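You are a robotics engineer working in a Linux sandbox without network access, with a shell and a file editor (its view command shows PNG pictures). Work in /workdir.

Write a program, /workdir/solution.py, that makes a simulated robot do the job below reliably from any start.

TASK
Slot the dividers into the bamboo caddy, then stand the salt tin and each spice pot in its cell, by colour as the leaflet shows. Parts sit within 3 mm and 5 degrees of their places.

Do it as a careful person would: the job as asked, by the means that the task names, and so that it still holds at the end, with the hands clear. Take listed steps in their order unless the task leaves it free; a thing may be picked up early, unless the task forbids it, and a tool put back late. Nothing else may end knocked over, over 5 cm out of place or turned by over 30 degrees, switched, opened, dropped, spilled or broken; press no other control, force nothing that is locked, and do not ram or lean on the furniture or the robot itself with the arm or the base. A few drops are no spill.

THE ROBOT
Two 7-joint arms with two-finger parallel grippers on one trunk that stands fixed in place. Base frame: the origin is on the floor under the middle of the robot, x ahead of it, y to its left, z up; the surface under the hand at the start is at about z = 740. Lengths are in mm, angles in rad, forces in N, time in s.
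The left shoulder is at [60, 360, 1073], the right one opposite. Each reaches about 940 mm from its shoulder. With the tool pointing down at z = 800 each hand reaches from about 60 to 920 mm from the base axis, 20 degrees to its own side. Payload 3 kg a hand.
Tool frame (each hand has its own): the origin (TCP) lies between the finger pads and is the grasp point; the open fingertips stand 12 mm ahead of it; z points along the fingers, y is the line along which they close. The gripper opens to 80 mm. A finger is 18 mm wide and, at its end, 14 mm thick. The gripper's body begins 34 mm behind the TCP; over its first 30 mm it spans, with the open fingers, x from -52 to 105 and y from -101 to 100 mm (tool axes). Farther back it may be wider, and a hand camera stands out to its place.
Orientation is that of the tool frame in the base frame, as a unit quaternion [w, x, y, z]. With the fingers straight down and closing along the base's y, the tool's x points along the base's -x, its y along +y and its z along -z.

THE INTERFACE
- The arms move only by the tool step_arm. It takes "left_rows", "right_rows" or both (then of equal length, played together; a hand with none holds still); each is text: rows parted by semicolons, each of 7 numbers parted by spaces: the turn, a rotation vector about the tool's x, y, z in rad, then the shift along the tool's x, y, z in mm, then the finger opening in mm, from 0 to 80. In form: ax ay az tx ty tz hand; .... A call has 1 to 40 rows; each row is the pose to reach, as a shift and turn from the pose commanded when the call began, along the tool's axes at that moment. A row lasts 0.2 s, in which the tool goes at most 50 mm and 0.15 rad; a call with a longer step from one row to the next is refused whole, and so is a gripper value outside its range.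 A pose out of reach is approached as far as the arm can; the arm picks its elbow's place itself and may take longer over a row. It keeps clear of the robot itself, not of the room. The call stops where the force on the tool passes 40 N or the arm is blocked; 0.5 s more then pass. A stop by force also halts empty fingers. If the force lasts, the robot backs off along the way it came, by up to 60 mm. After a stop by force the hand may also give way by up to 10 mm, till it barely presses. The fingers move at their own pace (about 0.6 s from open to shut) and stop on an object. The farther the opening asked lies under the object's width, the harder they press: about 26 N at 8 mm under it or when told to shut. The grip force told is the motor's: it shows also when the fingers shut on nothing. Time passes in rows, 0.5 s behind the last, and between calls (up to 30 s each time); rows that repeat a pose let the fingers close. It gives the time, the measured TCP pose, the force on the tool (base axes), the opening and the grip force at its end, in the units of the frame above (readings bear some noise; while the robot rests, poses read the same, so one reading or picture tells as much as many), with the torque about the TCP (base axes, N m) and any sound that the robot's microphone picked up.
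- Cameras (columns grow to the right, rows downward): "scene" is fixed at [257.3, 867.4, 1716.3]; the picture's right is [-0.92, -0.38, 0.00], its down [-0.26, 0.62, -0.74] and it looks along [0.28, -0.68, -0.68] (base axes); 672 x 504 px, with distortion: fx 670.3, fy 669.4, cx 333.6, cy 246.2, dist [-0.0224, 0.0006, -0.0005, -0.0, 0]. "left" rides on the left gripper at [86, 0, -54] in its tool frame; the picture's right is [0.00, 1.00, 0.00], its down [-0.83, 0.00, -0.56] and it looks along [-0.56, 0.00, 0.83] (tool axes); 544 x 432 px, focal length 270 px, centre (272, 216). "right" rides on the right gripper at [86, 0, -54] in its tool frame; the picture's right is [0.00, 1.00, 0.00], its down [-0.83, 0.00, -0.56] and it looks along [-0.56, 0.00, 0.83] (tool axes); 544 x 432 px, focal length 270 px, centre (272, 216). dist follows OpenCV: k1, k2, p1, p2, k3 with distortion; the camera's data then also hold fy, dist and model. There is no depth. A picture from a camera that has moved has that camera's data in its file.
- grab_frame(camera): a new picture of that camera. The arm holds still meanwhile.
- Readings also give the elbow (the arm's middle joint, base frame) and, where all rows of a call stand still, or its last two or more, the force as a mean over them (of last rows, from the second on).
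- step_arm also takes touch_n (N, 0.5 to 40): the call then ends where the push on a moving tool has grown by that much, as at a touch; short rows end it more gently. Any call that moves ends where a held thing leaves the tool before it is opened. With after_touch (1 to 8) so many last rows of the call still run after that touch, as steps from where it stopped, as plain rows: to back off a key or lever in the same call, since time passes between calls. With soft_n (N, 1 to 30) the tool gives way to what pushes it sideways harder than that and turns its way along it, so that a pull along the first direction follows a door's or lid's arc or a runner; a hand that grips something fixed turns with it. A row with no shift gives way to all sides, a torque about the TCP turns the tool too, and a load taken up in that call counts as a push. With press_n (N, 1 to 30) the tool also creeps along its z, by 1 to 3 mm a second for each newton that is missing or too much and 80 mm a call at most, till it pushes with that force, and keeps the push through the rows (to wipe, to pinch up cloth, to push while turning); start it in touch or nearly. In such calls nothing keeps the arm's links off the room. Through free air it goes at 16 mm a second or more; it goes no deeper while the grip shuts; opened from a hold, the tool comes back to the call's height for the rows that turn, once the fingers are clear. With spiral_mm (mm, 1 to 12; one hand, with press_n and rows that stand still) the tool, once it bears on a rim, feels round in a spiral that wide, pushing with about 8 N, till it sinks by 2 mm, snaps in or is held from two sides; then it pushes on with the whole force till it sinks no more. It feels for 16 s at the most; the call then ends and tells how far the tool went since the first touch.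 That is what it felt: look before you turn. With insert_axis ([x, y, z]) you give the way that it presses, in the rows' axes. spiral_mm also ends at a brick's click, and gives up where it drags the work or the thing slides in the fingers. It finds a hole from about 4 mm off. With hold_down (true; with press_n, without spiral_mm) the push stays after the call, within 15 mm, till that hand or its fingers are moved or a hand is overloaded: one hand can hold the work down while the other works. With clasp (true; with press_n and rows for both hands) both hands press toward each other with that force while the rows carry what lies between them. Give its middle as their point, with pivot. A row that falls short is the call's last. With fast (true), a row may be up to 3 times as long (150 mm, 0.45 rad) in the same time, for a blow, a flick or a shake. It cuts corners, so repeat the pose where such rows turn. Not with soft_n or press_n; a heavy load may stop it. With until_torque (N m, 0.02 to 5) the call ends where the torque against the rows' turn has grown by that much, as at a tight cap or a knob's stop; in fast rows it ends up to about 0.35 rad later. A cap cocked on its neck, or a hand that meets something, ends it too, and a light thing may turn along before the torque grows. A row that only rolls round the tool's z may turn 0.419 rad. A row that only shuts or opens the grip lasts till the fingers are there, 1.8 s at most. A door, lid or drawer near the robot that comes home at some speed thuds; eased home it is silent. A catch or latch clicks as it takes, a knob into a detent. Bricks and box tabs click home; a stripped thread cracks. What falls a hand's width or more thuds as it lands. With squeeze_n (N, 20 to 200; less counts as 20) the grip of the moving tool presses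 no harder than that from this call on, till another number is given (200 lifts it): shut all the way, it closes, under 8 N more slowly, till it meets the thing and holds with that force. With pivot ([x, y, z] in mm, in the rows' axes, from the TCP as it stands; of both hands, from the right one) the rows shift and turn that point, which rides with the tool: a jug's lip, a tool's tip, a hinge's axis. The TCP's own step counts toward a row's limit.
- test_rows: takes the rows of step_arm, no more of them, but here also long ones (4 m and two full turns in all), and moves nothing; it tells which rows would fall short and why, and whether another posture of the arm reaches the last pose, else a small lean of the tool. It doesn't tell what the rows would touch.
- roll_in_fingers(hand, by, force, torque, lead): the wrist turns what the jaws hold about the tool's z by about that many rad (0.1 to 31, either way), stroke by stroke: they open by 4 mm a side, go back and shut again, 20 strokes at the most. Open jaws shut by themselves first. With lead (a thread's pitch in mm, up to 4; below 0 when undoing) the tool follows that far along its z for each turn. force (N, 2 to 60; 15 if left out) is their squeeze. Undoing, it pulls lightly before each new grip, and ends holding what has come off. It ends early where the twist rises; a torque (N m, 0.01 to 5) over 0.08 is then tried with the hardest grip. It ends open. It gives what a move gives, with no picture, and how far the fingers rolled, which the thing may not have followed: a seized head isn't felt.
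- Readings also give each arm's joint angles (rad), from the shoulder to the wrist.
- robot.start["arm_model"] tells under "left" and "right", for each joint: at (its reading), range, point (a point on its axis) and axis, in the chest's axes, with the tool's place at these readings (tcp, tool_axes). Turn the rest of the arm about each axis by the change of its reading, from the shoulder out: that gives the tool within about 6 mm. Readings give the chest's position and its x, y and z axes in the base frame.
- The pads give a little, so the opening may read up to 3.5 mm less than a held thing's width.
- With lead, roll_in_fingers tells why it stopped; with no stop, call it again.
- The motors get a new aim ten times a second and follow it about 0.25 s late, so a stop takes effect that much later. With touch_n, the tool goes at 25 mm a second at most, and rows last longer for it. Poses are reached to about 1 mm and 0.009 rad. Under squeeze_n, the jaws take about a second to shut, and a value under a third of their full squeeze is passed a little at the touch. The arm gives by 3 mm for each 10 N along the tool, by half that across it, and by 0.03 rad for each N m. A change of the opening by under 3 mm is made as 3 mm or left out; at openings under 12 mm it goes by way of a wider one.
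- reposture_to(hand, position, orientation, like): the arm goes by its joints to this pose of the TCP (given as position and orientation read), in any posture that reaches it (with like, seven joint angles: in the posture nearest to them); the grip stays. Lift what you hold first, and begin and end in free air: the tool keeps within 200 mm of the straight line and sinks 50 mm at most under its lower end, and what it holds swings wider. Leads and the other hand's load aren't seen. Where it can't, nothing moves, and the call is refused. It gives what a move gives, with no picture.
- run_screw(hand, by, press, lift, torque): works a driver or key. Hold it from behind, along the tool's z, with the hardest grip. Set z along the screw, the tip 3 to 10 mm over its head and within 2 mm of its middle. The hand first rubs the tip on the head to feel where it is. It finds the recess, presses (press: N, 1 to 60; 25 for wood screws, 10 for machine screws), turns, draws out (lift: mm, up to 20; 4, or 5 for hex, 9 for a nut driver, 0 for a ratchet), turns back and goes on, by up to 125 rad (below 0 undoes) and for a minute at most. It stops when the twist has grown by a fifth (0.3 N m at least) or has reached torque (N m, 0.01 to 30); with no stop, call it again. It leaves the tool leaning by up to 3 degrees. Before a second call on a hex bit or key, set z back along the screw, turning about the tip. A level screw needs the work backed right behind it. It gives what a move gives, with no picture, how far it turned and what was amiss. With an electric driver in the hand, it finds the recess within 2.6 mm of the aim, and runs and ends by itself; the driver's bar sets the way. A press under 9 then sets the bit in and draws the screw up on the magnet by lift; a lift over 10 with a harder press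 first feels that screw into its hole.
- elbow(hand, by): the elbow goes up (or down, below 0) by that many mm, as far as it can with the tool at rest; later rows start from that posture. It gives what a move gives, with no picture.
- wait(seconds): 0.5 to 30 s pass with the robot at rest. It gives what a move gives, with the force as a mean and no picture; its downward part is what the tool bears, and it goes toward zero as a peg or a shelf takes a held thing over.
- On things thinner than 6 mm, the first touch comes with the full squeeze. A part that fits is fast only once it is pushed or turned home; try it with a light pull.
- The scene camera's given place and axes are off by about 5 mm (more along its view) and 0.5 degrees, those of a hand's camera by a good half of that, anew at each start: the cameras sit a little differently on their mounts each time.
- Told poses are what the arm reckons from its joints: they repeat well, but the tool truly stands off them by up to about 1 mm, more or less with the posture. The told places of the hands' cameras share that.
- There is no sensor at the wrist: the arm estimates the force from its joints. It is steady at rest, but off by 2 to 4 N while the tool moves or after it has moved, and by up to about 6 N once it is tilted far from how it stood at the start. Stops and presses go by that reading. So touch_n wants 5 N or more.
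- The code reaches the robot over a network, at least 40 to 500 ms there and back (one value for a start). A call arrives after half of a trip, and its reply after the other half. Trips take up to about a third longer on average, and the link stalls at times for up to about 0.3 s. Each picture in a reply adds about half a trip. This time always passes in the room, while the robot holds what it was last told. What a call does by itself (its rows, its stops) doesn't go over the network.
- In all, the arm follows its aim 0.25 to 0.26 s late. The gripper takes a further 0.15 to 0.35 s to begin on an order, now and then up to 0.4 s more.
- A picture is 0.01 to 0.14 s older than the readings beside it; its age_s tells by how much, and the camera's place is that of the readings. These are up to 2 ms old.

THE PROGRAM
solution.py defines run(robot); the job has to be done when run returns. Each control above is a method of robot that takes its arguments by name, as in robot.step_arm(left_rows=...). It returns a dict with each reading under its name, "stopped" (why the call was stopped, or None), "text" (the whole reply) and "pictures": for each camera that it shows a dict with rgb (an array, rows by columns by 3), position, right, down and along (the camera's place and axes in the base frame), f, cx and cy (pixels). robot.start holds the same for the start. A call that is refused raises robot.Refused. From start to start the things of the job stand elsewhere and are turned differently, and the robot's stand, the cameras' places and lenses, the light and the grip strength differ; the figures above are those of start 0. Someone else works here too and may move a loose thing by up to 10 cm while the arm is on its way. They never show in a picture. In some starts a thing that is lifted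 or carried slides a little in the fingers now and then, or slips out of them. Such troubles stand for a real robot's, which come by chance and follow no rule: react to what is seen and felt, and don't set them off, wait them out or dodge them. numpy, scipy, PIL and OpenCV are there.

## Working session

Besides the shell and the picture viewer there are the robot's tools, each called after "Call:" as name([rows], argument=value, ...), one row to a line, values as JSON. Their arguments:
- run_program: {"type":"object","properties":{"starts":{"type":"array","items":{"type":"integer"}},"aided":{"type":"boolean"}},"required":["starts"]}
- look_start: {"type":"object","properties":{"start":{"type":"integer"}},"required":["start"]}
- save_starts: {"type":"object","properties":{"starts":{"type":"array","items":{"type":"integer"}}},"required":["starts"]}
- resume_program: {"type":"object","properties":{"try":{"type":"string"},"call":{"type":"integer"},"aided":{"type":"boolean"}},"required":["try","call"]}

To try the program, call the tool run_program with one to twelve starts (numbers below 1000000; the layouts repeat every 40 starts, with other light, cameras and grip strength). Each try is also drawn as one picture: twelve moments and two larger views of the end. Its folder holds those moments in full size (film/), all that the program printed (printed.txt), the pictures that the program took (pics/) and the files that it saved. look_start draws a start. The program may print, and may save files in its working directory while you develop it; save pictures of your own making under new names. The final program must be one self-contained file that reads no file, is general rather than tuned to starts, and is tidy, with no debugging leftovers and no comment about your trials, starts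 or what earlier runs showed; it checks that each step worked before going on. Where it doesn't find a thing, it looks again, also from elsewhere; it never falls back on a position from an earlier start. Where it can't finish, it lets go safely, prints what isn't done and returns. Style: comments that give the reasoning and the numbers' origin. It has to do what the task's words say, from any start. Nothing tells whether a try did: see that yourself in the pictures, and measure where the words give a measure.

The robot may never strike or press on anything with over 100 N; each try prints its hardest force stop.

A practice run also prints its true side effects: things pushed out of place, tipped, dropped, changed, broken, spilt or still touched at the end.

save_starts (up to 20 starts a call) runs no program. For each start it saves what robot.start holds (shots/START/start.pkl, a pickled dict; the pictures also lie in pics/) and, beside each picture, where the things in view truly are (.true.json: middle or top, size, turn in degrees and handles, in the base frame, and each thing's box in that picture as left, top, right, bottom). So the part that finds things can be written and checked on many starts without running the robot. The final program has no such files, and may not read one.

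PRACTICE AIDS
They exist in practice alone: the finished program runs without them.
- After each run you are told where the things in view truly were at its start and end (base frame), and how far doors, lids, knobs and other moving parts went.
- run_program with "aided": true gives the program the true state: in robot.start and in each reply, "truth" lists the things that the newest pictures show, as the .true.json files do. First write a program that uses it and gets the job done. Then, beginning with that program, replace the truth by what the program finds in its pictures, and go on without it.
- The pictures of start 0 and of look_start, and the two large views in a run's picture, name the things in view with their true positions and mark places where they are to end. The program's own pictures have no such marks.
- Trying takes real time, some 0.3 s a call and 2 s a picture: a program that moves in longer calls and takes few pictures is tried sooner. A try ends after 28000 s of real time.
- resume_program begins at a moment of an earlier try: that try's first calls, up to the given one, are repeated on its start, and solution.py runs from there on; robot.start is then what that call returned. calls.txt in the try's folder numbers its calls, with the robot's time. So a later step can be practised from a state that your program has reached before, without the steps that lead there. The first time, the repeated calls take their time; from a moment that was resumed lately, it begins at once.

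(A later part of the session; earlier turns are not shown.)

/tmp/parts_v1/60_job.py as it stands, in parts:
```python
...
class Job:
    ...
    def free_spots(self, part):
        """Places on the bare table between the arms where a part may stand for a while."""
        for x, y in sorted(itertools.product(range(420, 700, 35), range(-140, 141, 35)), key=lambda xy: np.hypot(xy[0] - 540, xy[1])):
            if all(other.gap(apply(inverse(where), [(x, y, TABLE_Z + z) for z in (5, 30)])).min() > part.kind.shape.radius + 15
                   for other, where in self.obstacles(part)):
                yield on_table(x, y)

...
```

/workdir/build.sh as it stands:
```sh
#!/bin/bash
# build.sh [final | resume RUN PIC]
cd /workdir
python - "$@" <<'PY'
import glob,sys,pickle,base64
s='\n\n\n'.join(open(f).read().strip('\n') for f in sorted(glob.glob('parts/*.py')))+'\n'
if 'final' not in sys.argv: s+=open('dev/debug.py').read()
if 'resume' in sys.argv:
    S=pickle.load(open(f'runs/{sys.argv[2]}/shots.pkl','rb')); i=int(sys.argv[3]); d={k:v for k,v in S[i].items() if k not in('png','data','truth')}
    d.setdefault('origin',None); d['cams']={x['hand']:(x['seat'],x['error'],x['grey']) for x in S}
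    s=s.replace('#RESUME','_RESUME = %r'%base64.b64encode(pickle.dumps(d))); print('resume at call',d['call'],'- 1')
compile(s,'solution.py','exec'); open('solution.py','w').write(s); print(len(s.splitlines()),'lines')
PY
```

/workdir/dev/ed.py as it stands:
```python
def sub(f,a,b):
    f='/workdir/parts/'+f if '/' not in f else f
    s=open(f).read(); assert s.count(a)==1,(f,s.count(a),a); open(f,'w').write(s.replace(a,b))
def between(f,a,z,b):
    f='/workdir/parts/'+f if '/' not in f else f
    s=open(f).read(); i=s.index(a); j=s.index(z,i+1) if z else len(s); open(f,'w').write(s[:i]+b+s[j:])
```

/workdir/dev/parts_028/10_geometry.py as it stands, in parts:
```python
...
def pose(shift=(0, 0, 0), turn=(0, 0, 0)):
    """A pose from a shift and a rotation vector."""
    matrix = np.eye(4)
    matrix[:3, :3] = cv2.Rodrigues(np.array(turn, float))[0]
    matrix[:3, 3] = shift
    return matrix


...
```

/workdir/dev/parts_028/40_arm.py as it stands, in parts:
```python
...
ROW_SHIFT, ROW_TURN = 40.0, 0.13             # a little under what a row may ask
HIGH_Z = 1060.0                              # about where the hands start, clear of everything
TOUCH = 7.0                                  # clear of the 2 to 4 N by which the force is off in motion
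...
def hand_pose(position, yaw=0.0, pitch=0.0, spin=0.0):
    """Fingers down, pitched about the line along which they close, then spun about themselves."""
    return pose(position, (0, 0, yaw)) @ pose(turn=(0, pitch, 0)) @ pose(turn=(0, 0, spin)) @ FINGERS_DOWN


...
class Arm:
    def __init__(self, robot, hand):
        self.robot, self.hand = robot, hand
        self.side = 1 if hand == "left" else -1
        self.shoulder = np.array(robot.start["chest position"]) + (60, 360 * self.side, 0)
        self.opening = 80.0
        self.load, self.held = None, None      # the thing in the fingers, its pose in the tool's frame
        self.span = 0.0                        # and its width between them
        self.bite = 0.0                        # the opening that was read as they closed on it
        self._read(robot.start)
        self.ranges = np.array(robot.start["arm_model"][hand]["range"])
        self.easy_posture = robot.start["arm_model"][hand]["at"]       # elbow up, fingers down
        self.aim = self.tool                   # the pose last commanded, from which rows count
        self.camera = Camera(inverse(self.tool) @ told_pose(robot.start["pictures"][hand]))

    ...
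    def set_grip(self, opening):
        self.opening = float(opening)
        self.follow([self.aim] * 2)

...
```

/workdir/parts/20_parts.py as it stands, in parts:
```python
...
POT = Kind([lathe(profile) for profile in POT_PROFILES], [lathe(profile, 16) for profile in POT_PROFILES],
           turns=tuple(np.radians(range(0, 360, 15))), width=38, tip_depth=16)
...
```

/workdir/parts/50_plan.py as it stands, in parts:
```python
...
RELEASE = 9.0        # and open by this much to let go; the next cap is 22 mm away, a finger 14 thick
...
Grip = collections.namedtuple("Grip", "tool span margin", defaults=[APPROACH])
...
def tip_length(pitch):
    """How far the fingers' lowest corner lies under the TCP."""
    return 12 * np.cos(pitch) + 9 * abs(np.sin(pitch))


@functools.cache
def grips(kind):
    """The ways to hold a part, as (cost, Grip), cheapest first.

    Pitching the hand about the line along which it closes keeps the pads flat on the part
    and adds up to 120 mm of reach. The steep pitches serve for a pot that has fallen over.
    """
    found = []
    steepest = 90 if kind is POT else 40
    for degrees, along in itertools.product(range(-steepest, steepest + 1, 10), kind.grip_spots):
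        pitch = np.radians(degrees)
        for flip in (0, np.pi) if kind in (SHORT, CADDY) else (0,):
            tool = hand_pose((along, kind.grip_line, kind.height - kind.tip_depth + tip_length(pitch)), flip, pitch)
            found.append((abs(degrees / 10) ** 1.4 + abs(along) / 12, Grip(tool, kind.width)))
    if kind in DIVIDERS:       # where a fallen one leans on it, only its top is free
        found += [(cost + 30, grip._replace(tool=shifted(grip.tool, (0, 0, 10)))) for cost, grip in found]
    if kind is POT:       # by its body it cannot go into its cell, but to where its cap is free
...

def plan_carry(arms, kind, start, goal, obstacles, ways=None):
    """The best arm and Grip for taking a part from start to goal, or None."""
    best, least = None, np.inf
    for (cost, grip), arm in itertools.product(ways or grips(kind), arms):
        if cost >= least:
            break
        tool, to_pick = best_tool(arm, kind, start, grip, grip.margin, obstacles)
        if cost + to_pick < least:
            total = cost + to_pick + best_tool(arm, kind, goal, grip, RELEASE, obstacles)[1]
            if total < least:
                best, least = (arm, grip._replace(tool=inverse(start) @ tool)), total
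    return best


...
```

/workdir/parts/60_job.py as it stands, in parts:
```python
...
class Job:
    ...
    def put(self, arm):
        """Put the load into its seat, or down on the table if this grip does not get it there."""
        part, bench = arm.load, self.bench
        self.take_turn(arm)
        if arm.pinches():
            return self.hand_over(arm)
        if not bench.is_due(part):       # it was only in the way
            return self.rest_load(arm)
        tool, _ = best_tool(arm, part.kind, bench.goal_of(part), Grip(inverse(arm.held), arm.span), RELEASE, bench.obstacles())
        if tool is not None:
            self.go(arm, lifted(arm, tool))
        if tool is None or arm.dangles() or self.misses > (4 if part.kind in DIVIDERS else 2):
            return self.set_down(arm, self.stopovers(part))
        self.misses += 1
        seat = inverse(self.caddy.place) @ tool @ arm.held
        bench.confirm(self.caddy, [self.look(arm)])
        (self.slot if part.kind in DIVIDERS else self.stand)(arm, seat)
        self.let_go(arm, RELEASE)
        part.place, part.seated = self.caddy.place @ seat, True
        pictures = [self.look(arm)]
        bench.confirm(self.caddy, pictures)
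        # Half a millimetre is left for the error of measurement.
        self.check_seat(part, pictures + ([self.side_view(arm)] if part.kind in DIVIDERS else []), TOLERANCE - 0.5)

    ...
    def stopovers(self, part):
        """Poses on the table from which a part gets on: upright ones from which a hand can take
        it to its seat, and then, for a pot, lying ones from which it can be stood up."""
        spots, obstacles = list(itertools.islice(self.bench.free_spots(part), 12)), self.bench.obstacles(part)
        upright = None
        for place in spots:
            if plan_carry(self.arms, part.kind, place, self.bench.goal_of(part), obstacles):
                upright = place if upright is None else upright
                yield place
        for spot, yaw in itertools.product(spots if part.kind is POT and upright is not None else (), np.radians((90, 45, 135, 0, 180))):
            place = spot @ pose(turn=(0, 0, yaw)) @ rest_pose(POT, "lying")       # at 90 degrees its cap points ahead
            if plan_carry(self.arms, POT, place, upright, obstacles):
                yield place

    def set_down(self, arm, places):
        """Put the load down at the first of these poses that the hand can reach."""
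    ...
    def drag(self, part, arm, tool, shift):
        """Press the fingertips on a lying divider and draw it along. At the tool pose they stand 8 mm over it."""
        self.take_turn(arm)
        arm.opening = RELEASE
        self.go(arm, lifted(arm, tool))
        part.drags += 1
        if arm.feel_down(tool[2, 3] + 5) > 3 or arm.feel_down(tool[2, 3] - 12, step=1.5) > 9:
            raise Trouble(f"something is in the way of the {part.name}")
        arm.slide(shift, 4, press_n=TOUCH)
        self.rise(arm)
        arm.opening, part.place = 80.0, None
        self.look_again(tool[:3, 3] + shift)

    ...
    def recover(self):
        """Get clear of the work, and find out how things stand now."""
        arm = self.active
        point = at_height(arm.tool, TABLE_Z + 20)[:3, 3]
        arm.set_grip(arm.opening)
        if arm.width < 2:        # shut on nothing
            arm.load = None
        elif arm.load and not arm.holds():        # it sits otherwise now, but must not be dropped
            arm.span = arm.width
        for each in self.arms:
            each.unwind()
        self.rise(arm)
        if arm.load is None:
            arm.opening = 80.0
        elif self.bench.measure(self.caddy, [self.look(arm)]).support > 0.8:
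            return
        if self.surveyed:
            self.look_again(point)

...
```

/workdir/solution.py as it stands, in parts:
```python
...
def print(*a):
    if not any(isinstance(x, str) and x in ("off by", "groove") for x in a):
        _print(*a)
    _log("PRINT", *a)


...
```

```bash
cd /workdir; cat > /tmp/e.py <<'E'
exec(open('dev/ed.py').read())
between('parts/50_plan.py','@functools.cache\ndef pinches','def plan_carry','''@functools.cache
def pinches(kind):
    """The ways to take a lying divider by its long edges, with the fingertips just under its upper face.

    The fingers open little, to fit between the holder's clips. Leaning toward the divider's
    middle, the hand leaves the most room for the other one.
    """
    found = []
    for (rank, x), face, flip, degrees in itertools.product(enumerate(kind.pinch_spots), (-1, 1), (0, np.pi), range(-30, 31, 10)):
        pitch = np.radians(degrees)
        tool = pose((x, 0, kind.height / 2), (face * np.pi / 2, 0, 0)) @ hand_pose((0, 0, tip_length(pitch) + 1), flip, pitch)
        found.append((3 * rank + 8 * (tool[0, 2] * x > 0.1) + abs(degrees / 10) ** 1.4, Grip(tool, kind.height, RELEASE)))
    return sorted(found, key=lambda pair: pair[0])


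''')
sub('parts/40_arm.py','self.opening = float(opening)','self.opening = min(float(opening), FULL_OPENING)')
sub('parts/40_arm.py','self.opening = 80.0','self.opening = FULL_OPENING')
sub('parts/40_arm.py','HIGH_Z = 1060.0 ','FULL_OPENING = 80.0\nHIGH_Z = 1060.0 ')
sub('parts/60_job.py','arm.opening, part.place = 80.0, None','arm.opening, part.place = FULL_OPENING, None')
sub('parts/60_job.py','arm.opening = 80.0','arm.opening = FULL_OPENING')
sub('parts/60_job.py','''        spots, obstacles = list(itertools.islice(self.bench.free_spots(part), 12)), self.bench.obstacles(part)
        upright = None
''','''        spots = list(itertools.islice(self.bench.free_spots(part), 12 if part.kind is POT else 60))       # or 15 spots in 4 turns
        obstacles, upright = self.bench.obstacles(part), None
''')
sub('parts/60_job.py','return self.set_down(arm, self.stopovers(part))','return self.set_down(arm, itertools.chain(self.stopovers(part), bench.free_spots(part)))')
E
cat dev/ed.py; python /tmp/e.py; grep -n "def pinches" -B2 -A18 parts/50_plan.py | head -30; cat parts/10_geometry.py
```

```text
def sub(f,a,b):
    f='/workdir/parts/'+f if '/' not in f else f
    s=open(f).read(); assert s.count(a)==1,(f,s.count(a),a); open(f,'w').write(s.replace(a,b))
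def between(f,a,z,b):
    f='/workdir/parts/'+f if '/' not in f else f
    s=open(f).read(); i=s.index(a); j=s.index(z,i+1) if z else len(s); open(f,'w').write(s[:i]+b+s[j:])
112-
113-@functools.cache
114:def pinches(kind):
115-    """The ways to take a lying divider by its long edges, with the fingertips just under its upper face.
116-
117-    The fingers open little, to fit between the holder's clips. Leaning toward the divider's
118-    middle, the hand leaves the most room for the other one.
119-    """
120-    found = []
121-    for (rank, x), face, flip, degrees in itertools.product(enumerate(kind.pinch_spots), (-1, 1), (0, np.pi), range(-30, 31, 10)):
122-        pitch = np.radians(degrees)
123-        tool = pose((x, 0, kind.height / 2), (face * np.pi / 2, 0, 0)) @ hand_pose((0, 0, tip_length(pitch) + 1), flip, pitch)
124-        found.append((3 * rank + 8 * (tool[0, 2] * x > 0.1) + abs(degrees / 10) ** 1.4, Grip(tool, kind.height, RELEASE)))
125-    return sorted(found, key=lambda pair: pair[0])
126-
127-
128-def plan_carry(arms, kind, start, goal, obstacles, ways=None):
129-    """The best arm and Grip for taking a part from start to goal, or None."""
130-    best, least = None, np.inf
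131-    for (cost, grip), arm in itertools.product(ways or grips(kind), arms):
132-        if cost >= least:
import collections
import functools
import itertools

import cv2
import numpy as np
from scipy.ndimage import gaussian_filter1d
from scipy.optimize import linear_sum_assignment
from scipy.spatial import ConvexHull
from scipy.spatial.transform import Rotation

TABLE_Z = 740.0      # the work surface, from the robot's description
HANDS = ("left", "right")


# ----------------------------------------------------------------------------
# Poses (4 x 4 matrices) and shapes
# ----------------------------------------------------------------------------

def pose(shift=(0, 0, 0), turn=(0, 0, 0)):
    """A pose from a shift and a rotation vector."""
    matrix = np.eye(4)
    matrix[:3, :3] = cv2.Rodrigues(np.array(turn, float))[0]
    matrix[:3, 3] = shift
    return matrix


def on_table(x, y, yaw=0.0):
    return pose((x, y, TABLE_Z), (0, 0, yaw))


def inverse(matrix):
    return np.linalg.inv(matrix)


def apply(matrix, points):
    return np.asarray(points, float) @ matrix[:3, :3].T + matrix[:3, 3]


def twist(matrix):
    """Shift and rotation vector of a pose, as six numbers."""
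    return np.r_[matrix[:3, 3], Rotation.from_matrix(matrix[:3, :3]).as_rotvec()]


def shifted(matrix, shift):
    """The same pose, moved along the base axes."""
    return pose(shift) @ matrix


def at_height(matrix, z):
    return shifted(matrix, (0, 0, z - matrix[2, 3]))


def yaw_of(matrix):
    return np.arctan2(matrix[1, 0], matrix[0, 0])


def lean_of(matrix):
    """The angle between a pose's z axis and the vertical."""
    return np.arccos(np.clip(matrix[2, 2], -1, 1))


def wrap(angle):
    return (angle + np.pi) % (2 * np.pi) - np.pi


def unit(vectors):
    return vectors / np.maximum(np.linalg.norm(vectors, axis=-1, keepdims=True), 1e-9)


def box(xs, ys, zs):
    return np.array(list(itertools.product(xs, ys, zs)), float)


def lathe(profile, sides=48):
    """The corners of a body of revolution; the profile lists (radius, height)."""
    angles = np.arange(sides) * 2 * np.pi / sides
    return np.array([(r * np.cos(a), r * np.sin(a), z) for r, z in profile for a in angles])


def rounded_box(length, width, radius, levels):
    """The corners of an upright box with round edges; the levels list (inset, height)."""
    return np.array([(sx * (length / 2 - radius + (radius - inset) * np.cos(a)),
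                      sy * (width / 2 - radius + (radius - inset) * np.sin(a)), z)
                     for inset, z in levels for sx in (-1, 1) for sy in (-1, 1)
                     for a in np.linspace(0, np.pi / 2, 5)])


def plank(x0, x1, z0, z1, half, lead_ins=()):
    """An upright board along x. The lead-ins name corners (x, z) that are chamfered."""
    outline = []
    for x, z in itertools.product((x0, x1), (z0, z1)):
        if (x, z) in lead_ins:
            outline += [(x + LEAD_IN * np.sign(x0 + x1 - 2 * x), z), (x, z + LEAD_IN * np.sign(z0 + z1 - 2 * z))]
        else:
            outline.append((x, z))
    return np.array([(x, y, z) for x, z in outline for y in (-half, half)], float)


class Shape:
    """A rigid thing made of convex pieces, with points along its edges to fit pictures to."""

    def __init__(self, pieces, spacing=4.0):
        hulls = [ConvexHull(piece) for piece in pieces]
        self.pieces, self.corners = pieces, np.vstack(pieces)
        self.planes = [np.unique(hull.equations.round(6), axis=0) for hull in hulls]
        self.centre = (self.corners.min(0) + self.corners.max(0)) / 2
        self.size = np.ptp(self.corners, axis=0)
        self.radius = np.linalg.norm(self.corners - self.centre, axis=1).max()
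        rows = []
        for index, hull in enumerate(hulls):
            edges = np.array(list(self._edge_points(hull, spacing)))
            # Where two pieces meet there is a seam or a hollow corner, and no clean edge.
            for other, planes in enumerate(self.planes):
                if other != index:
                    edges = edges[(edges[:, 0] @ planes[:, :3].T + planes[:, 3]).max(1) > 0.05]
            rows.append(edges)
        self.points, self.tangents, self.face_a, self.face_b = np.vstack(rows).transpose(1, 0, 2)
        self.sharp = (self.face_a * self.face_b).sum(1) < 0.3
        self.faint = False       # whether the edges inside its outline often fail to show

    @staticmethod
    def _edge_points(hull, spacing):
        for face, neighbours in enumerate(hull.neighbors):
            for corner, other in enumerate(neighbours):
                a, b = hull.equations[face, :3], hull.equations[other, :3]
                if other > face and a @ b < 0.9999:
                    start, end = hull.points[np.delete(hull.simplices[face], corner)]
                    count = max(1, round(np.linalg.norm(end - start) / spacing))
                    for k in range(count):
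                        yield start + (end - start) * (k + 0.5) / count, unit(end - start), a, b

    def hides(self, eye, points, margin):
        """Which points this shape, grown by the margin, hides from the eye (all in its frame)."""
        rays = points - eye
        along = np.clip(rays @ (self.centre - eye) / (rays * rays).sum(1), 0, 1)
        near = np.linalg.norm(eye + along[:, None] * rays - self.centre, axis=1) < self.radius + margin + 1
        hidden = np.zeros(len(points), bool)
        if near.any():
            for planes in self.planes:
                height = planes[:, :3] @ eye + planes[:, 3] - margin
                rate = rays[near] @ planes[:, :3].T
                cross = -height / np.where(np.abs(rate) < 1e-9, 1e-9, rate)
                enter = np.where(rate < -1e-9, cross, 0).max(1)
                hidden[near] |= enter < np.where(rate < -1e-9, 1, np.minimum(cross, 1)).min(1)
        return hidden

    def gap(self, points):
        """A lower bound of each point's distance from the shape (in its frame); below 0 inside."""
        return np.min([(points @ planes[:, :3].T + planes[:, 3]).max(1) for planes in self.planes], axis=0)
```

```bash
cd /workdir; cat parts/30_vision.py parts/35_search.py
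```

```text
# ----------------------------------------------------------------------------
# Pictures
# ----------------------------------------------------------------------------

def ramp(values, zero, one):
    return np.clip((values - zero) / (one - zero), 0, 1)


# Each colour as soft bounds on hue (degrees), saturation and brightness, all taken after
# dividing by the grey of the table, which removes a camera's colour cast and exposure.
def hue_band(h, low, high, soft=1.5):
    return ramp(h, low - soft, low + soft) * ramp(h, high + soft, high - soft)


def smooth(v):
    """Where the brightness has no edge within 5 pixels, as on the table out of the robot's shadow."""
    return ramp(cv2.morphologyEx(v, cv2.MORPH_GRADIENT, np.ones((11, 11))) / (v + 0.01), 0.14, 0.1)


COLOURS = {
    "red": lambda h, s, v: hue_band(h, -15, 13) * ramp(s, 0.4, 0.55) * ramp(v, 0.3, 0.45),
    "orange": lambda h, s, v: hue_band(h, 14, 30.5) * ramp(s, 0.58, 0.72) * ramp(v, 0.55, 0.8),
    "yellow": lambda h, s, v: hue_band(h, 40.5, 62) * ramp(s, 0.55, 0.7),
    "green": lambda h, s, v: hue_band(h, 75, 140) * ramp(s, 0.22, 0.35),
    "blue": lambda h, s, v: hue_band(h, 205, 245) * ramp(s, 0.28, 0.42),
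    "teal": lambda h, s, v: hue_band(h, 160, 203) * ramp(s, 0.25, 0.4),
    "black": lambda h, s, v: ramp(v, 0.62, 0.46) * ramp(s * np.minimum(v * 4, 1), 0.42, 0.3),
    "white": lambda h, s, v: ramp(v, 1.05, 1.25) * ramp(s, 0.28, 0.18),
    "pale": lambda h, s, v: ramp(v, 1.12, 1.32) * ramp(s, 0.24, 0.15),
    "table": lambda h, s, v: ramp(v, 0.5, 0.6) * np.maximum(ramp(v, 1.3, 1.2), smooth(v)) * ramp(s, 0.2, 0.13),
    "wood": lambda h, s, v: hue_band(h, 10, 62) * ramp(s, 0.25, 0.4),
    "bamboo": lambda h, s, v: hue_band(h, 29.5, 42) * ramp(s, 0.33, 0.47),
    "walnut": lambda h, s, v: hue_band(h, 5, 31) * ramp(s, 0.3, 0.44) * ramp(s * v, 0.85, 0.7),
}


class Camera:
    """What is known of a camera beyond what its pictures tell: its true seat and its grey."""

    def __init__(self, told_seat=None):
        self.told_seat = told_seat    # hand cameras: the told pose in the tool's frame
        self.error = np.eye(4)        # the true pose in the frame of the told one
        self.grey = None


class Picture:
    def __init__(self, data, camera, opening=None):
        self.data, self.camera = data, camera
        self.told = told_pose(data)
        self.rgb = np.asarray(data["rgb"], np.float32)
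        self.tool = self.told @ inverse(camera.told_seat)
        self.blockers = [(fingers_shape(round(opening)), self.tool)]
        camera.grey = self._table_grey()
        self.hsv = cv2.cvtColor(cv2.GaussianBlur(self.rgb, (0, 0), 0.7) / camera.grey, cv2.COLOR_RGB2HSV)
        self.hsv[..., 0] = (self.hsv[..., 0] + 40) % 360 - 40     # keeps the reds in one piece
        self._masks = {}

    @property
    def eye(self):
        return self.told @ self.camera.error

    def project(self, points):
        """Pixels of points in the base frame, and whether they fall into the picture."""
        local = apply(inverse(self.eye), points)
        plane = local[..., :2] / np.maximum(local[..., 2:], 1)
        pixels = plane * self.data["f"] + (self.data["cx"] - 0.5, self.data["cy"] - 0.5)
        inside = (local[..., 2] > 10) & (pixels > 3).all(-1) & (pixels < np.array(self.rgb.shape[1::-1]) - 4).all(-1)
        return pixels, inside

    def _table_grey(self):
        """The colour of the table: the most common tint among the nearly grey spots on it."""
        grid = box(np.arange(330, 900, 6), np.arange(-450, 520, 6), [TABLE_Z])
        pixels, inside = self.project(grid)
        for shape, place in self.blockers:
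            inside[inside] = ~shape.hides(apply(inverse(place), self.eye[:3, 3]), apply(inverse(place), grid[inside]), 5)
        spots = sample(cv2.blur(self.rgb, (3, 3)), pixels[inside]) + 1 if inside.any() else np.ones((0, 3))
        tint = spots / spots.mean(1, keepdims=True)
        known = self.camera.grey
        guess = np.array([1.04, 1.0, 0.96]) if known is None else known / known.mean()
        for width in (0.16, 0.07, 0.05)[known is not None:]:
            close = (np.abs(tint - guess).max(1) < width) & (spots.mean(1) > 45)
            if close.sum() < 150:
                return np.float32(guess * 130) if known is None else known
            guess = np.median(tint[close], axis=0)
        return np.float32(guess * np.median(spots[close].mean(1)))

    def mask(self, colour):
        if colour not in self._masks:
            self._masks[colour] = np.float32(COLOURS[colour](*np.moveaxis(self.hsv, 2, 0)))
        return self._masks[colour]

    def uncovered(self, others):
        """A map of the pixels that neither the fingers nor the given (shape, pose) pairs cover."""
        free = np.ones(self.rgb.shape[:2], np.float32)
        for margin, group in ((14, self.blockers), (2, others)):
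            for shape, place in group:
                for piece in shape.pieces:
                    corners = apply(place, piece)
                    corners = corners[apply(inverse(self.eye), corners)[:, 2] > 5]
                    if len(corners):
                        outline = cv2.convexHull(np.int32(np.round(np.clip(self.project(corners)[0], -9000, 9000))))
                        cv2.fillConvexPoly(free, outline, 0)
                        cv2.polylines(free, [outline], True, 0, 2 * margin)
        return free

    def edges(self, shape, place, others):
        """The shape's edge points that should show here: points, pixels, outward normals
        in the picture, and whether each lies on the outline."""
        eye = apply(inverse(place), self.eye[:3, 3])
        rays = unit(eye - shape.points)
        a, b = (rays * shape.face_a).sum(1), (rays * shape.face_b).sum(1)
        outline = (a > 0) != (b > 0)
        keep = np.flatnonzero(outline | (shape.sharp & (a > 0) & (b > 0)))
        keep = keep[self.project(apply(place, shape.points[keep]))[1]]
        keep = keep[~shape.hides(eye, shape.points[keep], -0.15)]
        for other, where in others + self.blockers:
            into = inverse(where) @ place
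            keep = keep[~other.hides(apply(into, eye), apply(into, shape.points[keep]), 2.0)]
        points = shape.points[keep]
        pixels = self.project(apply(place, points))[0]
        along = unit(self.project(apply(place, points + 0.1 * shape.tangents[keep]))[0] - pixels)
        normals = along[:, ::-1] * (1, -1)
        beside = points + unit(shape.face_a + shape.face_b)[keep]
        outward = self.project(apply(place, beside))[0] - pixels
        normals *= np.where((normals * outward).sum(1) < 0, -1, 1)[:, None]
        return points, pixels, normals, outline[keep] & ~shape.hides(eye, eye + 4 * (beside - eye), -0.15)

    def colour_steps(self, pixels, normals, reach, colour):
        """How far along each normal the colour ends, and how clearly (0 to 1)."""
        steps = np.arange(-reach - 4, reach + 4.5)
        profile = sample(self.mask(colour), pixels[:, None] + steps[:, None] * normals[:, None])
        drop = -gaussian_filter1d(profile, 1.5, axis=1, order=1, mode="nearest") * 3.8
        offsets, heights = best_peaks(drop, steps, reach)
        return offsets, ramp(heights, 0.25, 0.7)

    def contrast_steps(self, pixels, normals, reach):
        """The same for any change of colour or brightness, to a fraction of a pixel."""
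        steps = np.arange(-reach - 3, reach + 3.25, 0.5)
        line = pixels[:, None] + steps[:, None] * normals[:, None]
        side = (normals[:, ::-1] * (1, -1))[:, None]
        profile = sum(sample(self.rgb, line + k * side) for k in (-1.2, 0, 1.2)) / 3
        slope = gaussian_filter1d(profile, 1.6, axis=1, order=1, mode="nearest") * 2
        offsets, heights = best_peaks(np.linalg.norm(slope, axis=2), steps, reach)
        return offsets, ramp(heights, 3, 12)      # grey levels a pixel; the grain gives about 2


def told_pose(data):
    matrix = pose(data["position"])
    matrix[:3, :3] = Rotation.from_matrix(np.array([data["right"], data["down"], data["along"]]).T).as_matrix()
    return matrix


def sample(image, pixels):
    """The image's values at pixels of any array shape, interpolated."""
    flat = np.float32(pixels).reshape(-1, 2)
    rows = np.pad(flat, ((0, 1024 - len(flat) % 1024), (0, 0))).reshape(-1, 1024, 2)
    values = cv2.remap(image, rows, None, cv2.INTER_LINEAR, borderMode=cv2.BORDER_REPLICATE)
    return values.reshape(-1, *image.shape[2:])[:len(flat)].reshape(*pixels.shape[:-1], *image.shape[2:])


def best_peaks(curves, steps, reach):
    """Place and height of each curve's best peak within reach; near ones are preferred."""
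    left, middle, right = curves[:, :-2], curves[:, 1:-1], curves[:, 2:]
    at = steps[1:-1]
    merit = middle * ((middle >= left) & (middle > right) & (np.abs(at) <= reach)) * np.exp(-(at / reach) ** 2)
    rows, best = np.arange(len(curves)), merit.argmax(1)
    a, b, c = left[rows, best], middle[rows, best], right[rows, best]
    part = np.clip(0.5 * (a - c) / np.minimum(a - 2 * b + c, -1e-6), -0.5, 0.5)
    return at[best] + part * (steps[1] - steps[0]), b * (merit[rows, best] > 0)


# Spreads (mm, rad) of a pose about its first guess, along and about x, y, z.
STANDING = (30, 30, 0.4, 0.002, 0.002, 0.3)
TUMBLED = (30, 30, 10, 0.35, 0.15, 0.3)       # a divider that has fallen on the holder's plate and clips
ARM_SLACK = np.array([0.4, 0.4, 0.4, 0.001, 0.001, 0.001])     # the told pose against the true one
SEAT_SPREAD = np.array([3, 3, 3, 0.006, 0.006, 0.006])        # a hand camera on its mount


class Fit:
    """A fitted pose, with how many edge points were found there out of how many should show."""

    def __init__(self, place, count, expected):
        self.place, self.count, self.expected = place, count, expected
        self.support = count / max(expected, 1)


def fit(shape, colour, guess, pictures, others=(), spread=STANDING, frame=None, doubt=6.0, calibrate=False):
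    """Fit a shape's pose to the edges in pictures, beginning at a guess that is off by about doubt mm.

    The first rounds follow the outline of the shape's colour, which cannot be mistaken from
    afar; the last ones follow the exact edges. The spread holds in the given frame (else the
    shape's own). Each picture's pose has some slack, and with calibrate the camera's seat is
    fitted too.
    """
    frame = guess if frame is None else frame
    inside_frame = inverse(frame) @ guess
    camera, seat = pictures[0].camera, pictures[0].camera.error
    slack = ARM_SLACK * (1 if len(pictures) > 1 else 1e-3)
    weights = np.concatenate([spread, SEAT_SPREAD * (1 if calibrate else 1e-4), np.tile(slack, len(pictures))]) ** -2.0
    state = np.zeros((len(pictures) + 2, 6))
    told = [picture.told for picture in pictures]
    rounds = [(doubt * k, True) for k in (1.5, 1, 0.6, 0.4) if doubt * k > 1.2] + [(0, False)] * 4
    for number, (wide, by_colour) in enumerate(rounds):
        moved = frame @ pose(state[0, :3], state[0, 3:])
        place = moved @ inside_frame
        blocks, terms = [], []
        for index, picture in enumerate(pictures):
            points, pixels, normals, outline = picture.edges(shape, place, list(others))
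            if by_colour and colour:
                points, pixels, normals, outline = points[outline], pixels[outline], normals[outline], outline[outline]
            if len(points) == 0:
                continue
            local = apply(inverse(picture.eye) @ place, points)
            zoom = picture.data["f"] / np.median(local[:, 2])        # pixels a millimetre
            reach = np.ceil(np.clip(wide * zoom, 3, 40))
            if by_colour and colour:
                offsets, clear = picture.colour_steps(pixels, normals, reach, colour)
            else:
                reach = 2 if number >= len(rounds) - 2 else reach
                offsets, clear = picture.contrast_steps(pixels, normals, reach)
            # How the pixel moves along its normal as the point moves in the camera's frame.
            pull = np.c_[normals, -(normals * local[:, :2]).sum(1) / local[:, 2]] * picture.data["f"] / local[:, 2:]
            in_frame = pull @ (inverse(picture.eye) @ moved)[:3, :3]
            block = np.zeros((len(points), len(state), 6))
            block[:, 0] = np.c_[in_frame, np.cross(apply(inside_frame, points), in_frame)]
            block[:, 1] = block[:, index + 2] = -np.c_[pull, np.cross(local, pull)]
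            blocks.append(block.reshape(len(points), -1))
            # An edge counts as found within a pixel, or from close by within half a millimetre.
            terms.append(np.broadcast_arrays(offsets, clear, reach / 4, max(1, zoom / 2), outline | (not shape.faint)))
        if not blocks:
            result = Fit(guess, 0, 0)
            break
        jacobian = np.vstack(blocks)
        errors, clarity, scales, limits, judged = np.hstack(terms)
        step = np.zeros(state.size)
        for _ in range(4):
            # Neighbouring points share their errors, so each counts as if twice as noisy.
            trust = clarity / (1 + ((errors - jacobian @ step) / scales) ** 2) ** 1.5 / (2 * scales) ** 2
            normal = (jacobian.T * trust) @ jacobian + np.diag(weights)
            step = np.linalg.solve(normal, jacobian.T @ (trust * errors) - weights * state.ravel())
        state += step.reshape(state.shape)
        camera.error = seat @ pose(state[1, :3], state[1, 3:])
        for picture, original, shift in zip(pictures, told, state[2:]):
            picture.told = original @ pose(shift[:3], shift[3:])
        found = (np.abs(errors - jacobian @ step) < limits) & (clarity > 0.1)
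        result = Fit(frame @ pose(state[0, :3], state[0, 3:]) @ inside_frame, int(found @ judged), int(judged.sum()))
    for picture, original in zip(pictures, told):
        picture.told = original
    if not calibrate:
        camera.error = seat
    return result


# ----------------------------------------------------------------------------
# Searching the table
# ----------------------------------------------------------------------------

WORK_AREA = ((300, 1010), (-520, 580))     # what the hands can reach of the table


def spots(colour, points, facing=(0, 0, 0), wanted=True):
    """Points of a thing where a colour should (or should not) show when seen from the facing side."""
    return colour, np.asarray(points, float), np.broadcast_to(np.asarray(facing, float), np.shape(points)), wanted


def surround(colour, corners, margin=7.0):
    """Spots just outside a thing: beyond its top on the far side, before its foot on the near side."""
    angles = np.arange(16) * np.pi / 8
    outward = np.c_[np.cos(angles), np.sin(angles), np.zeros(16)]
    low, high = corners.min(0), corners.max(0)
    rim = np.clip((low + high) / 2 + outward * (high - low) * 0.6, low, high)
    outward = unit(np.isclose(rim, high) * (1.0, 1.0, 0) - np.isclose(rim, low) * (1.0, 1.0, 0) + 0.01 * outward)
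    rim += margin * outward
    return [spots(colour, rim * (1, 1, 0) + (0, 0, z), side * outward, False) for z, side in ((high[2], -1), (low[2], 1))]


@functools.cache
def signature(kind, colour, rest):
    """The spots by which a thing is known when it rests in the given way."""
    shape, resting = kind.shape, rest_pose(kind, rest)
    if kind is LEAFLET:
        facing = -SHEET[:3, 1]
        paper = np.vstack([box(np.linspace(-195, 195, 7), (0,), (8, 93, 181)), box((-190, 15, 190), (0,), (30, 60))])
        wood = np.vstack([box(np.linspace(40, 162, 5), (0,), (13, 45, 77)), [(-140, 0, 36), (-85, 0, 24), (-160, 0, 220), (-135, 0, 215)]])
        beside = np.vstack([box((-222, 222), (0,), (10, 40, 70)), box(np.linspace(-195, 195, 7), (0,), (-18,))])
        return [spots("white", apply(SHEET, paper), facing), spots("wood", apply(SHEET, wood), facing),
                spots("white", apply(SHEET, beside), facing, False)]
    if kind is TIN:
        # Only its sunlit top face is sure to be whiter than the table; the bands tell it from paper.
        corners = apply(resting, shape.corners)
        low, high = corners.min(0) + 6, corners.max(0) - 6
        top = box(np.linspace(low[0], high[0], 5), np.linspace(low[1], high[1], 3), (high[2] + 6,))
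        bands = [spots("teal", apply(resting, box((-42, -15, 15, 42), (s * 24,), (9, 22))), s * resting[:3, 1] - (0, 0, 0.2)) for s in (-1, 1)]
        return [spots("pale", top)] + bands + surround("pale", corners)[:1]
    inner = shape.centre + (np.random.default_rng(0).random((4000, 3)) - 0.5) * shape.size
    inner = inner[shape.gap(inner) < (-2 if kind is not POT else -4)][:48]
    return [spots(colour, apply(resting, inner))] + surround(colour, apply(resting, shape.corners))


LYING = ("lying", "lying over")


def rest_pose(kind, rest):
    """A thing's pose over the table's spot (0, 0) when it stands, stands in the holder or lies."""
    if rest in ("standing", "racked"):
        return pose((0, 0, HOLDER_FLOOR if rest == "racked" else 0))
    turned = pose(turn=({"lying": np.pi / 2, "lying over": -np.pi / 2, "upside down": np.pi}[rest], 0, 0))
    corners = apply(turned, kind.shape.corners)
    bottom = HOLDER_FLOOR if kind in DIVIDERS else 0       # a divider lies anywhere from the table to the top of the clips
    return shifted(turned, -np.r_[(corners.min(0) + corners.max(0))[:2] / 2, corners[:, 2].min() - bottom])


def shares(marks, places, pictures, free):
    """For each place (x, y, yaw): how many spots show their colour and how many are in view,
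    first of the unwanted spots, then of the wanted ones."""
    cos, sin = np.cos(places[:, 2:]), np.sin(places[:, 2:])

    def turned(vectors):
        x, y, z = vectors.T
        return np.stack([cos * x - sin * y, sin * x + cos * y, 0 * cos + z], axis=-1)

    hits, counts = np.zeros((2, 2, len(places)))
    for colour, points, facing, wanted in marks:
        world = turned(points) + np.c_[places[:, :2], np.full(len(places), TABLE_Z)][:, None]
        facing = turned(facing)
        for picture, unexplained in zip(pictures, free):
            pixels, seen = picture.project(world)
            seen = (seen & ((facing * (picture.eye[:3, 3] - world)).sum(-1) >= 0)) * sample(unexplained, pixels)
            hits[int(wanted)] += (seen * sample(picture.mask(colour), pixels)).sum(1)
            counts[int(wanted)] += seen.sum(1)
    return hits, counts


def likeness(marks, places, pictures, free):
    """The share of wanted spots that show their colour, less that of the unwanted ones."""
    hits, counts = shares(marks, places, pictures, free)
    # The added counts keep a place that is hardly in view from scoring by luck.
    return hits[1] / (counts[1] + 8) - (hits[0] + 0.5) / (counts[0] + 2)


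def search(kind, colour, pictures, others, rests, spread):
    """Find a thing in pictures; what the other (shape, pose) pairs cover is left out.

    A grid of places is scored by colour, and the best few are fitted. Gives a Fit or None.
    """
    free = [picture.uncovered(others) for picture in pictures]
    step = 5.0 if kind in DIVIDERS else 7.0 if kind in (POT, TIN) else 14.0
    grid = box(np.arange(*WORK_AREA[0], step), np.arange(*WORK_AREA[1], step), (0,))
    best, best_merit = None, 0.0
    for rest in rests:
        marks, resting = signature(kind, colour, rest), rest_pose(kind, rest)
        half_turn = kind.turns != (0,) and rest in ("standing", "racked", "upside down")       # whether that leaves it the same
        if kind is LEAFLET:       # it faces the robot from the far side of the table
            cells, yaws = grid[grid[:, 0] > 700], np.radians(np.arange(-114, -65, 4))
        else:                     # keep the cells whose middle shows the colour, then try all turns there
            heart = marks[0][1].mean(0) if kind is TIN else apply(resting, kind.shape.centre)
            cells = grid[shares([spots(marks[0][0], [heart])], grid, pictures, free)[0][1] > 0.5]
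            yaws = [0.0] if kind is POT and half_turn else np.arange(0, np.pi * (1 if half_turn else 2), 1.4 * step / kind.shape.radius)
        if len(cells) == 0:
            continue
        places = np.array([(x, y, yaw) for x, y, _ in cells for yaw in yaws])
        scores = np.concatenate([likeness(marks, part, pictures, free) for part in np.array_split(places, len(places) // 2000 + 1)])
        for _ in range(3):
            x, y, yaw = places[scores.argmax()]
            if scores.max() < max(0.3, 0.8 * best_merit):
                break
            scores[np.hypot(places[:, 0] - x, places[:, 1] - y) < 25] = 0
            # Colour alone hardly tells one end of a thing from the other.
            for turn in (0,) if half_turn or kind is LEAFLET else (0, np.pi):
                frame = on_table(x, y, yaw + turn)
                found = fit(kind.shape, "wood" if kind is CADDY else colour, frame @ resting, pictures, others, spread, frame, step)
                frame = found.place @ inverse(resting)
                found.likeness = likeness(marks, np.array([(*frame[:2, 3], yaw_of(frame))]), pictures, free)[0]
                if found.likeness * found.support > best_merit:
                    best, best_merit = found, found.likeness * found.support
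    return best
```

```bash
cd /workdir; cat > /tmp/e.py <<'E'
s=open('/workdir/parts/10_geometry.py').read()
doc='''"""Fit out the bamboo spice caddy: slot in its four dividers, then stand the salt tin and the six
pots in the cells that the leaflet shows for their colours.

The cameras give no depth, so each thing is known by its shape: it is sought by colour in the hand
cameras' pictures, and its pose is then fitted to the edges there. The parts go in one by one, in
the leaflet's order, each by the hand that reaches both it and its seat. Every step is checked by
picture, finger opening or touch, because things may be moved meanwhile or slip in the fingers.
A step that fails raises Trouble; the hand then draws clear, looks again and plans anew.

Lengths are in mm, angles in rad, forces in N. Poses are in the robot's base frame unless
something else is said.
"""

'''
assert s.startswith('import collections')
open('/workdir/parts/10_geometry.py','w').write(doc+s)
E
python /tmp/e.py; ./build.sh final; python -m pyflakes solution.py 2>&1 | head; python - <<'E'
import ast,re
src=open('/workdir/solution.py').read(); t=ast.parse(src)
names=set()
for n in ast.walk(t):
    if isinstance(n,(ast.FunctionDef,ast.ClassDef)): names.add(n.name)
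    if isinstance(n,ast.Name) and isinstance(n.ctx,ast.Store): names.add(n.id)
    if isinstance(n,ast.Attribute) and isinstance(n.ctx,ast.Store): names.add(n.attr)
print([n for n in names if len(re.findall(r'\b'+n+r'\b',src))<2])
print(max(len(l) for l in src.splitlines()), sum(len(l)>130 for l in src.splitlines()))
E
cp -r parts dev/parts_031
```

```text
1883 lines
python3.13: No module named pyflakes
['run']
143 12
```

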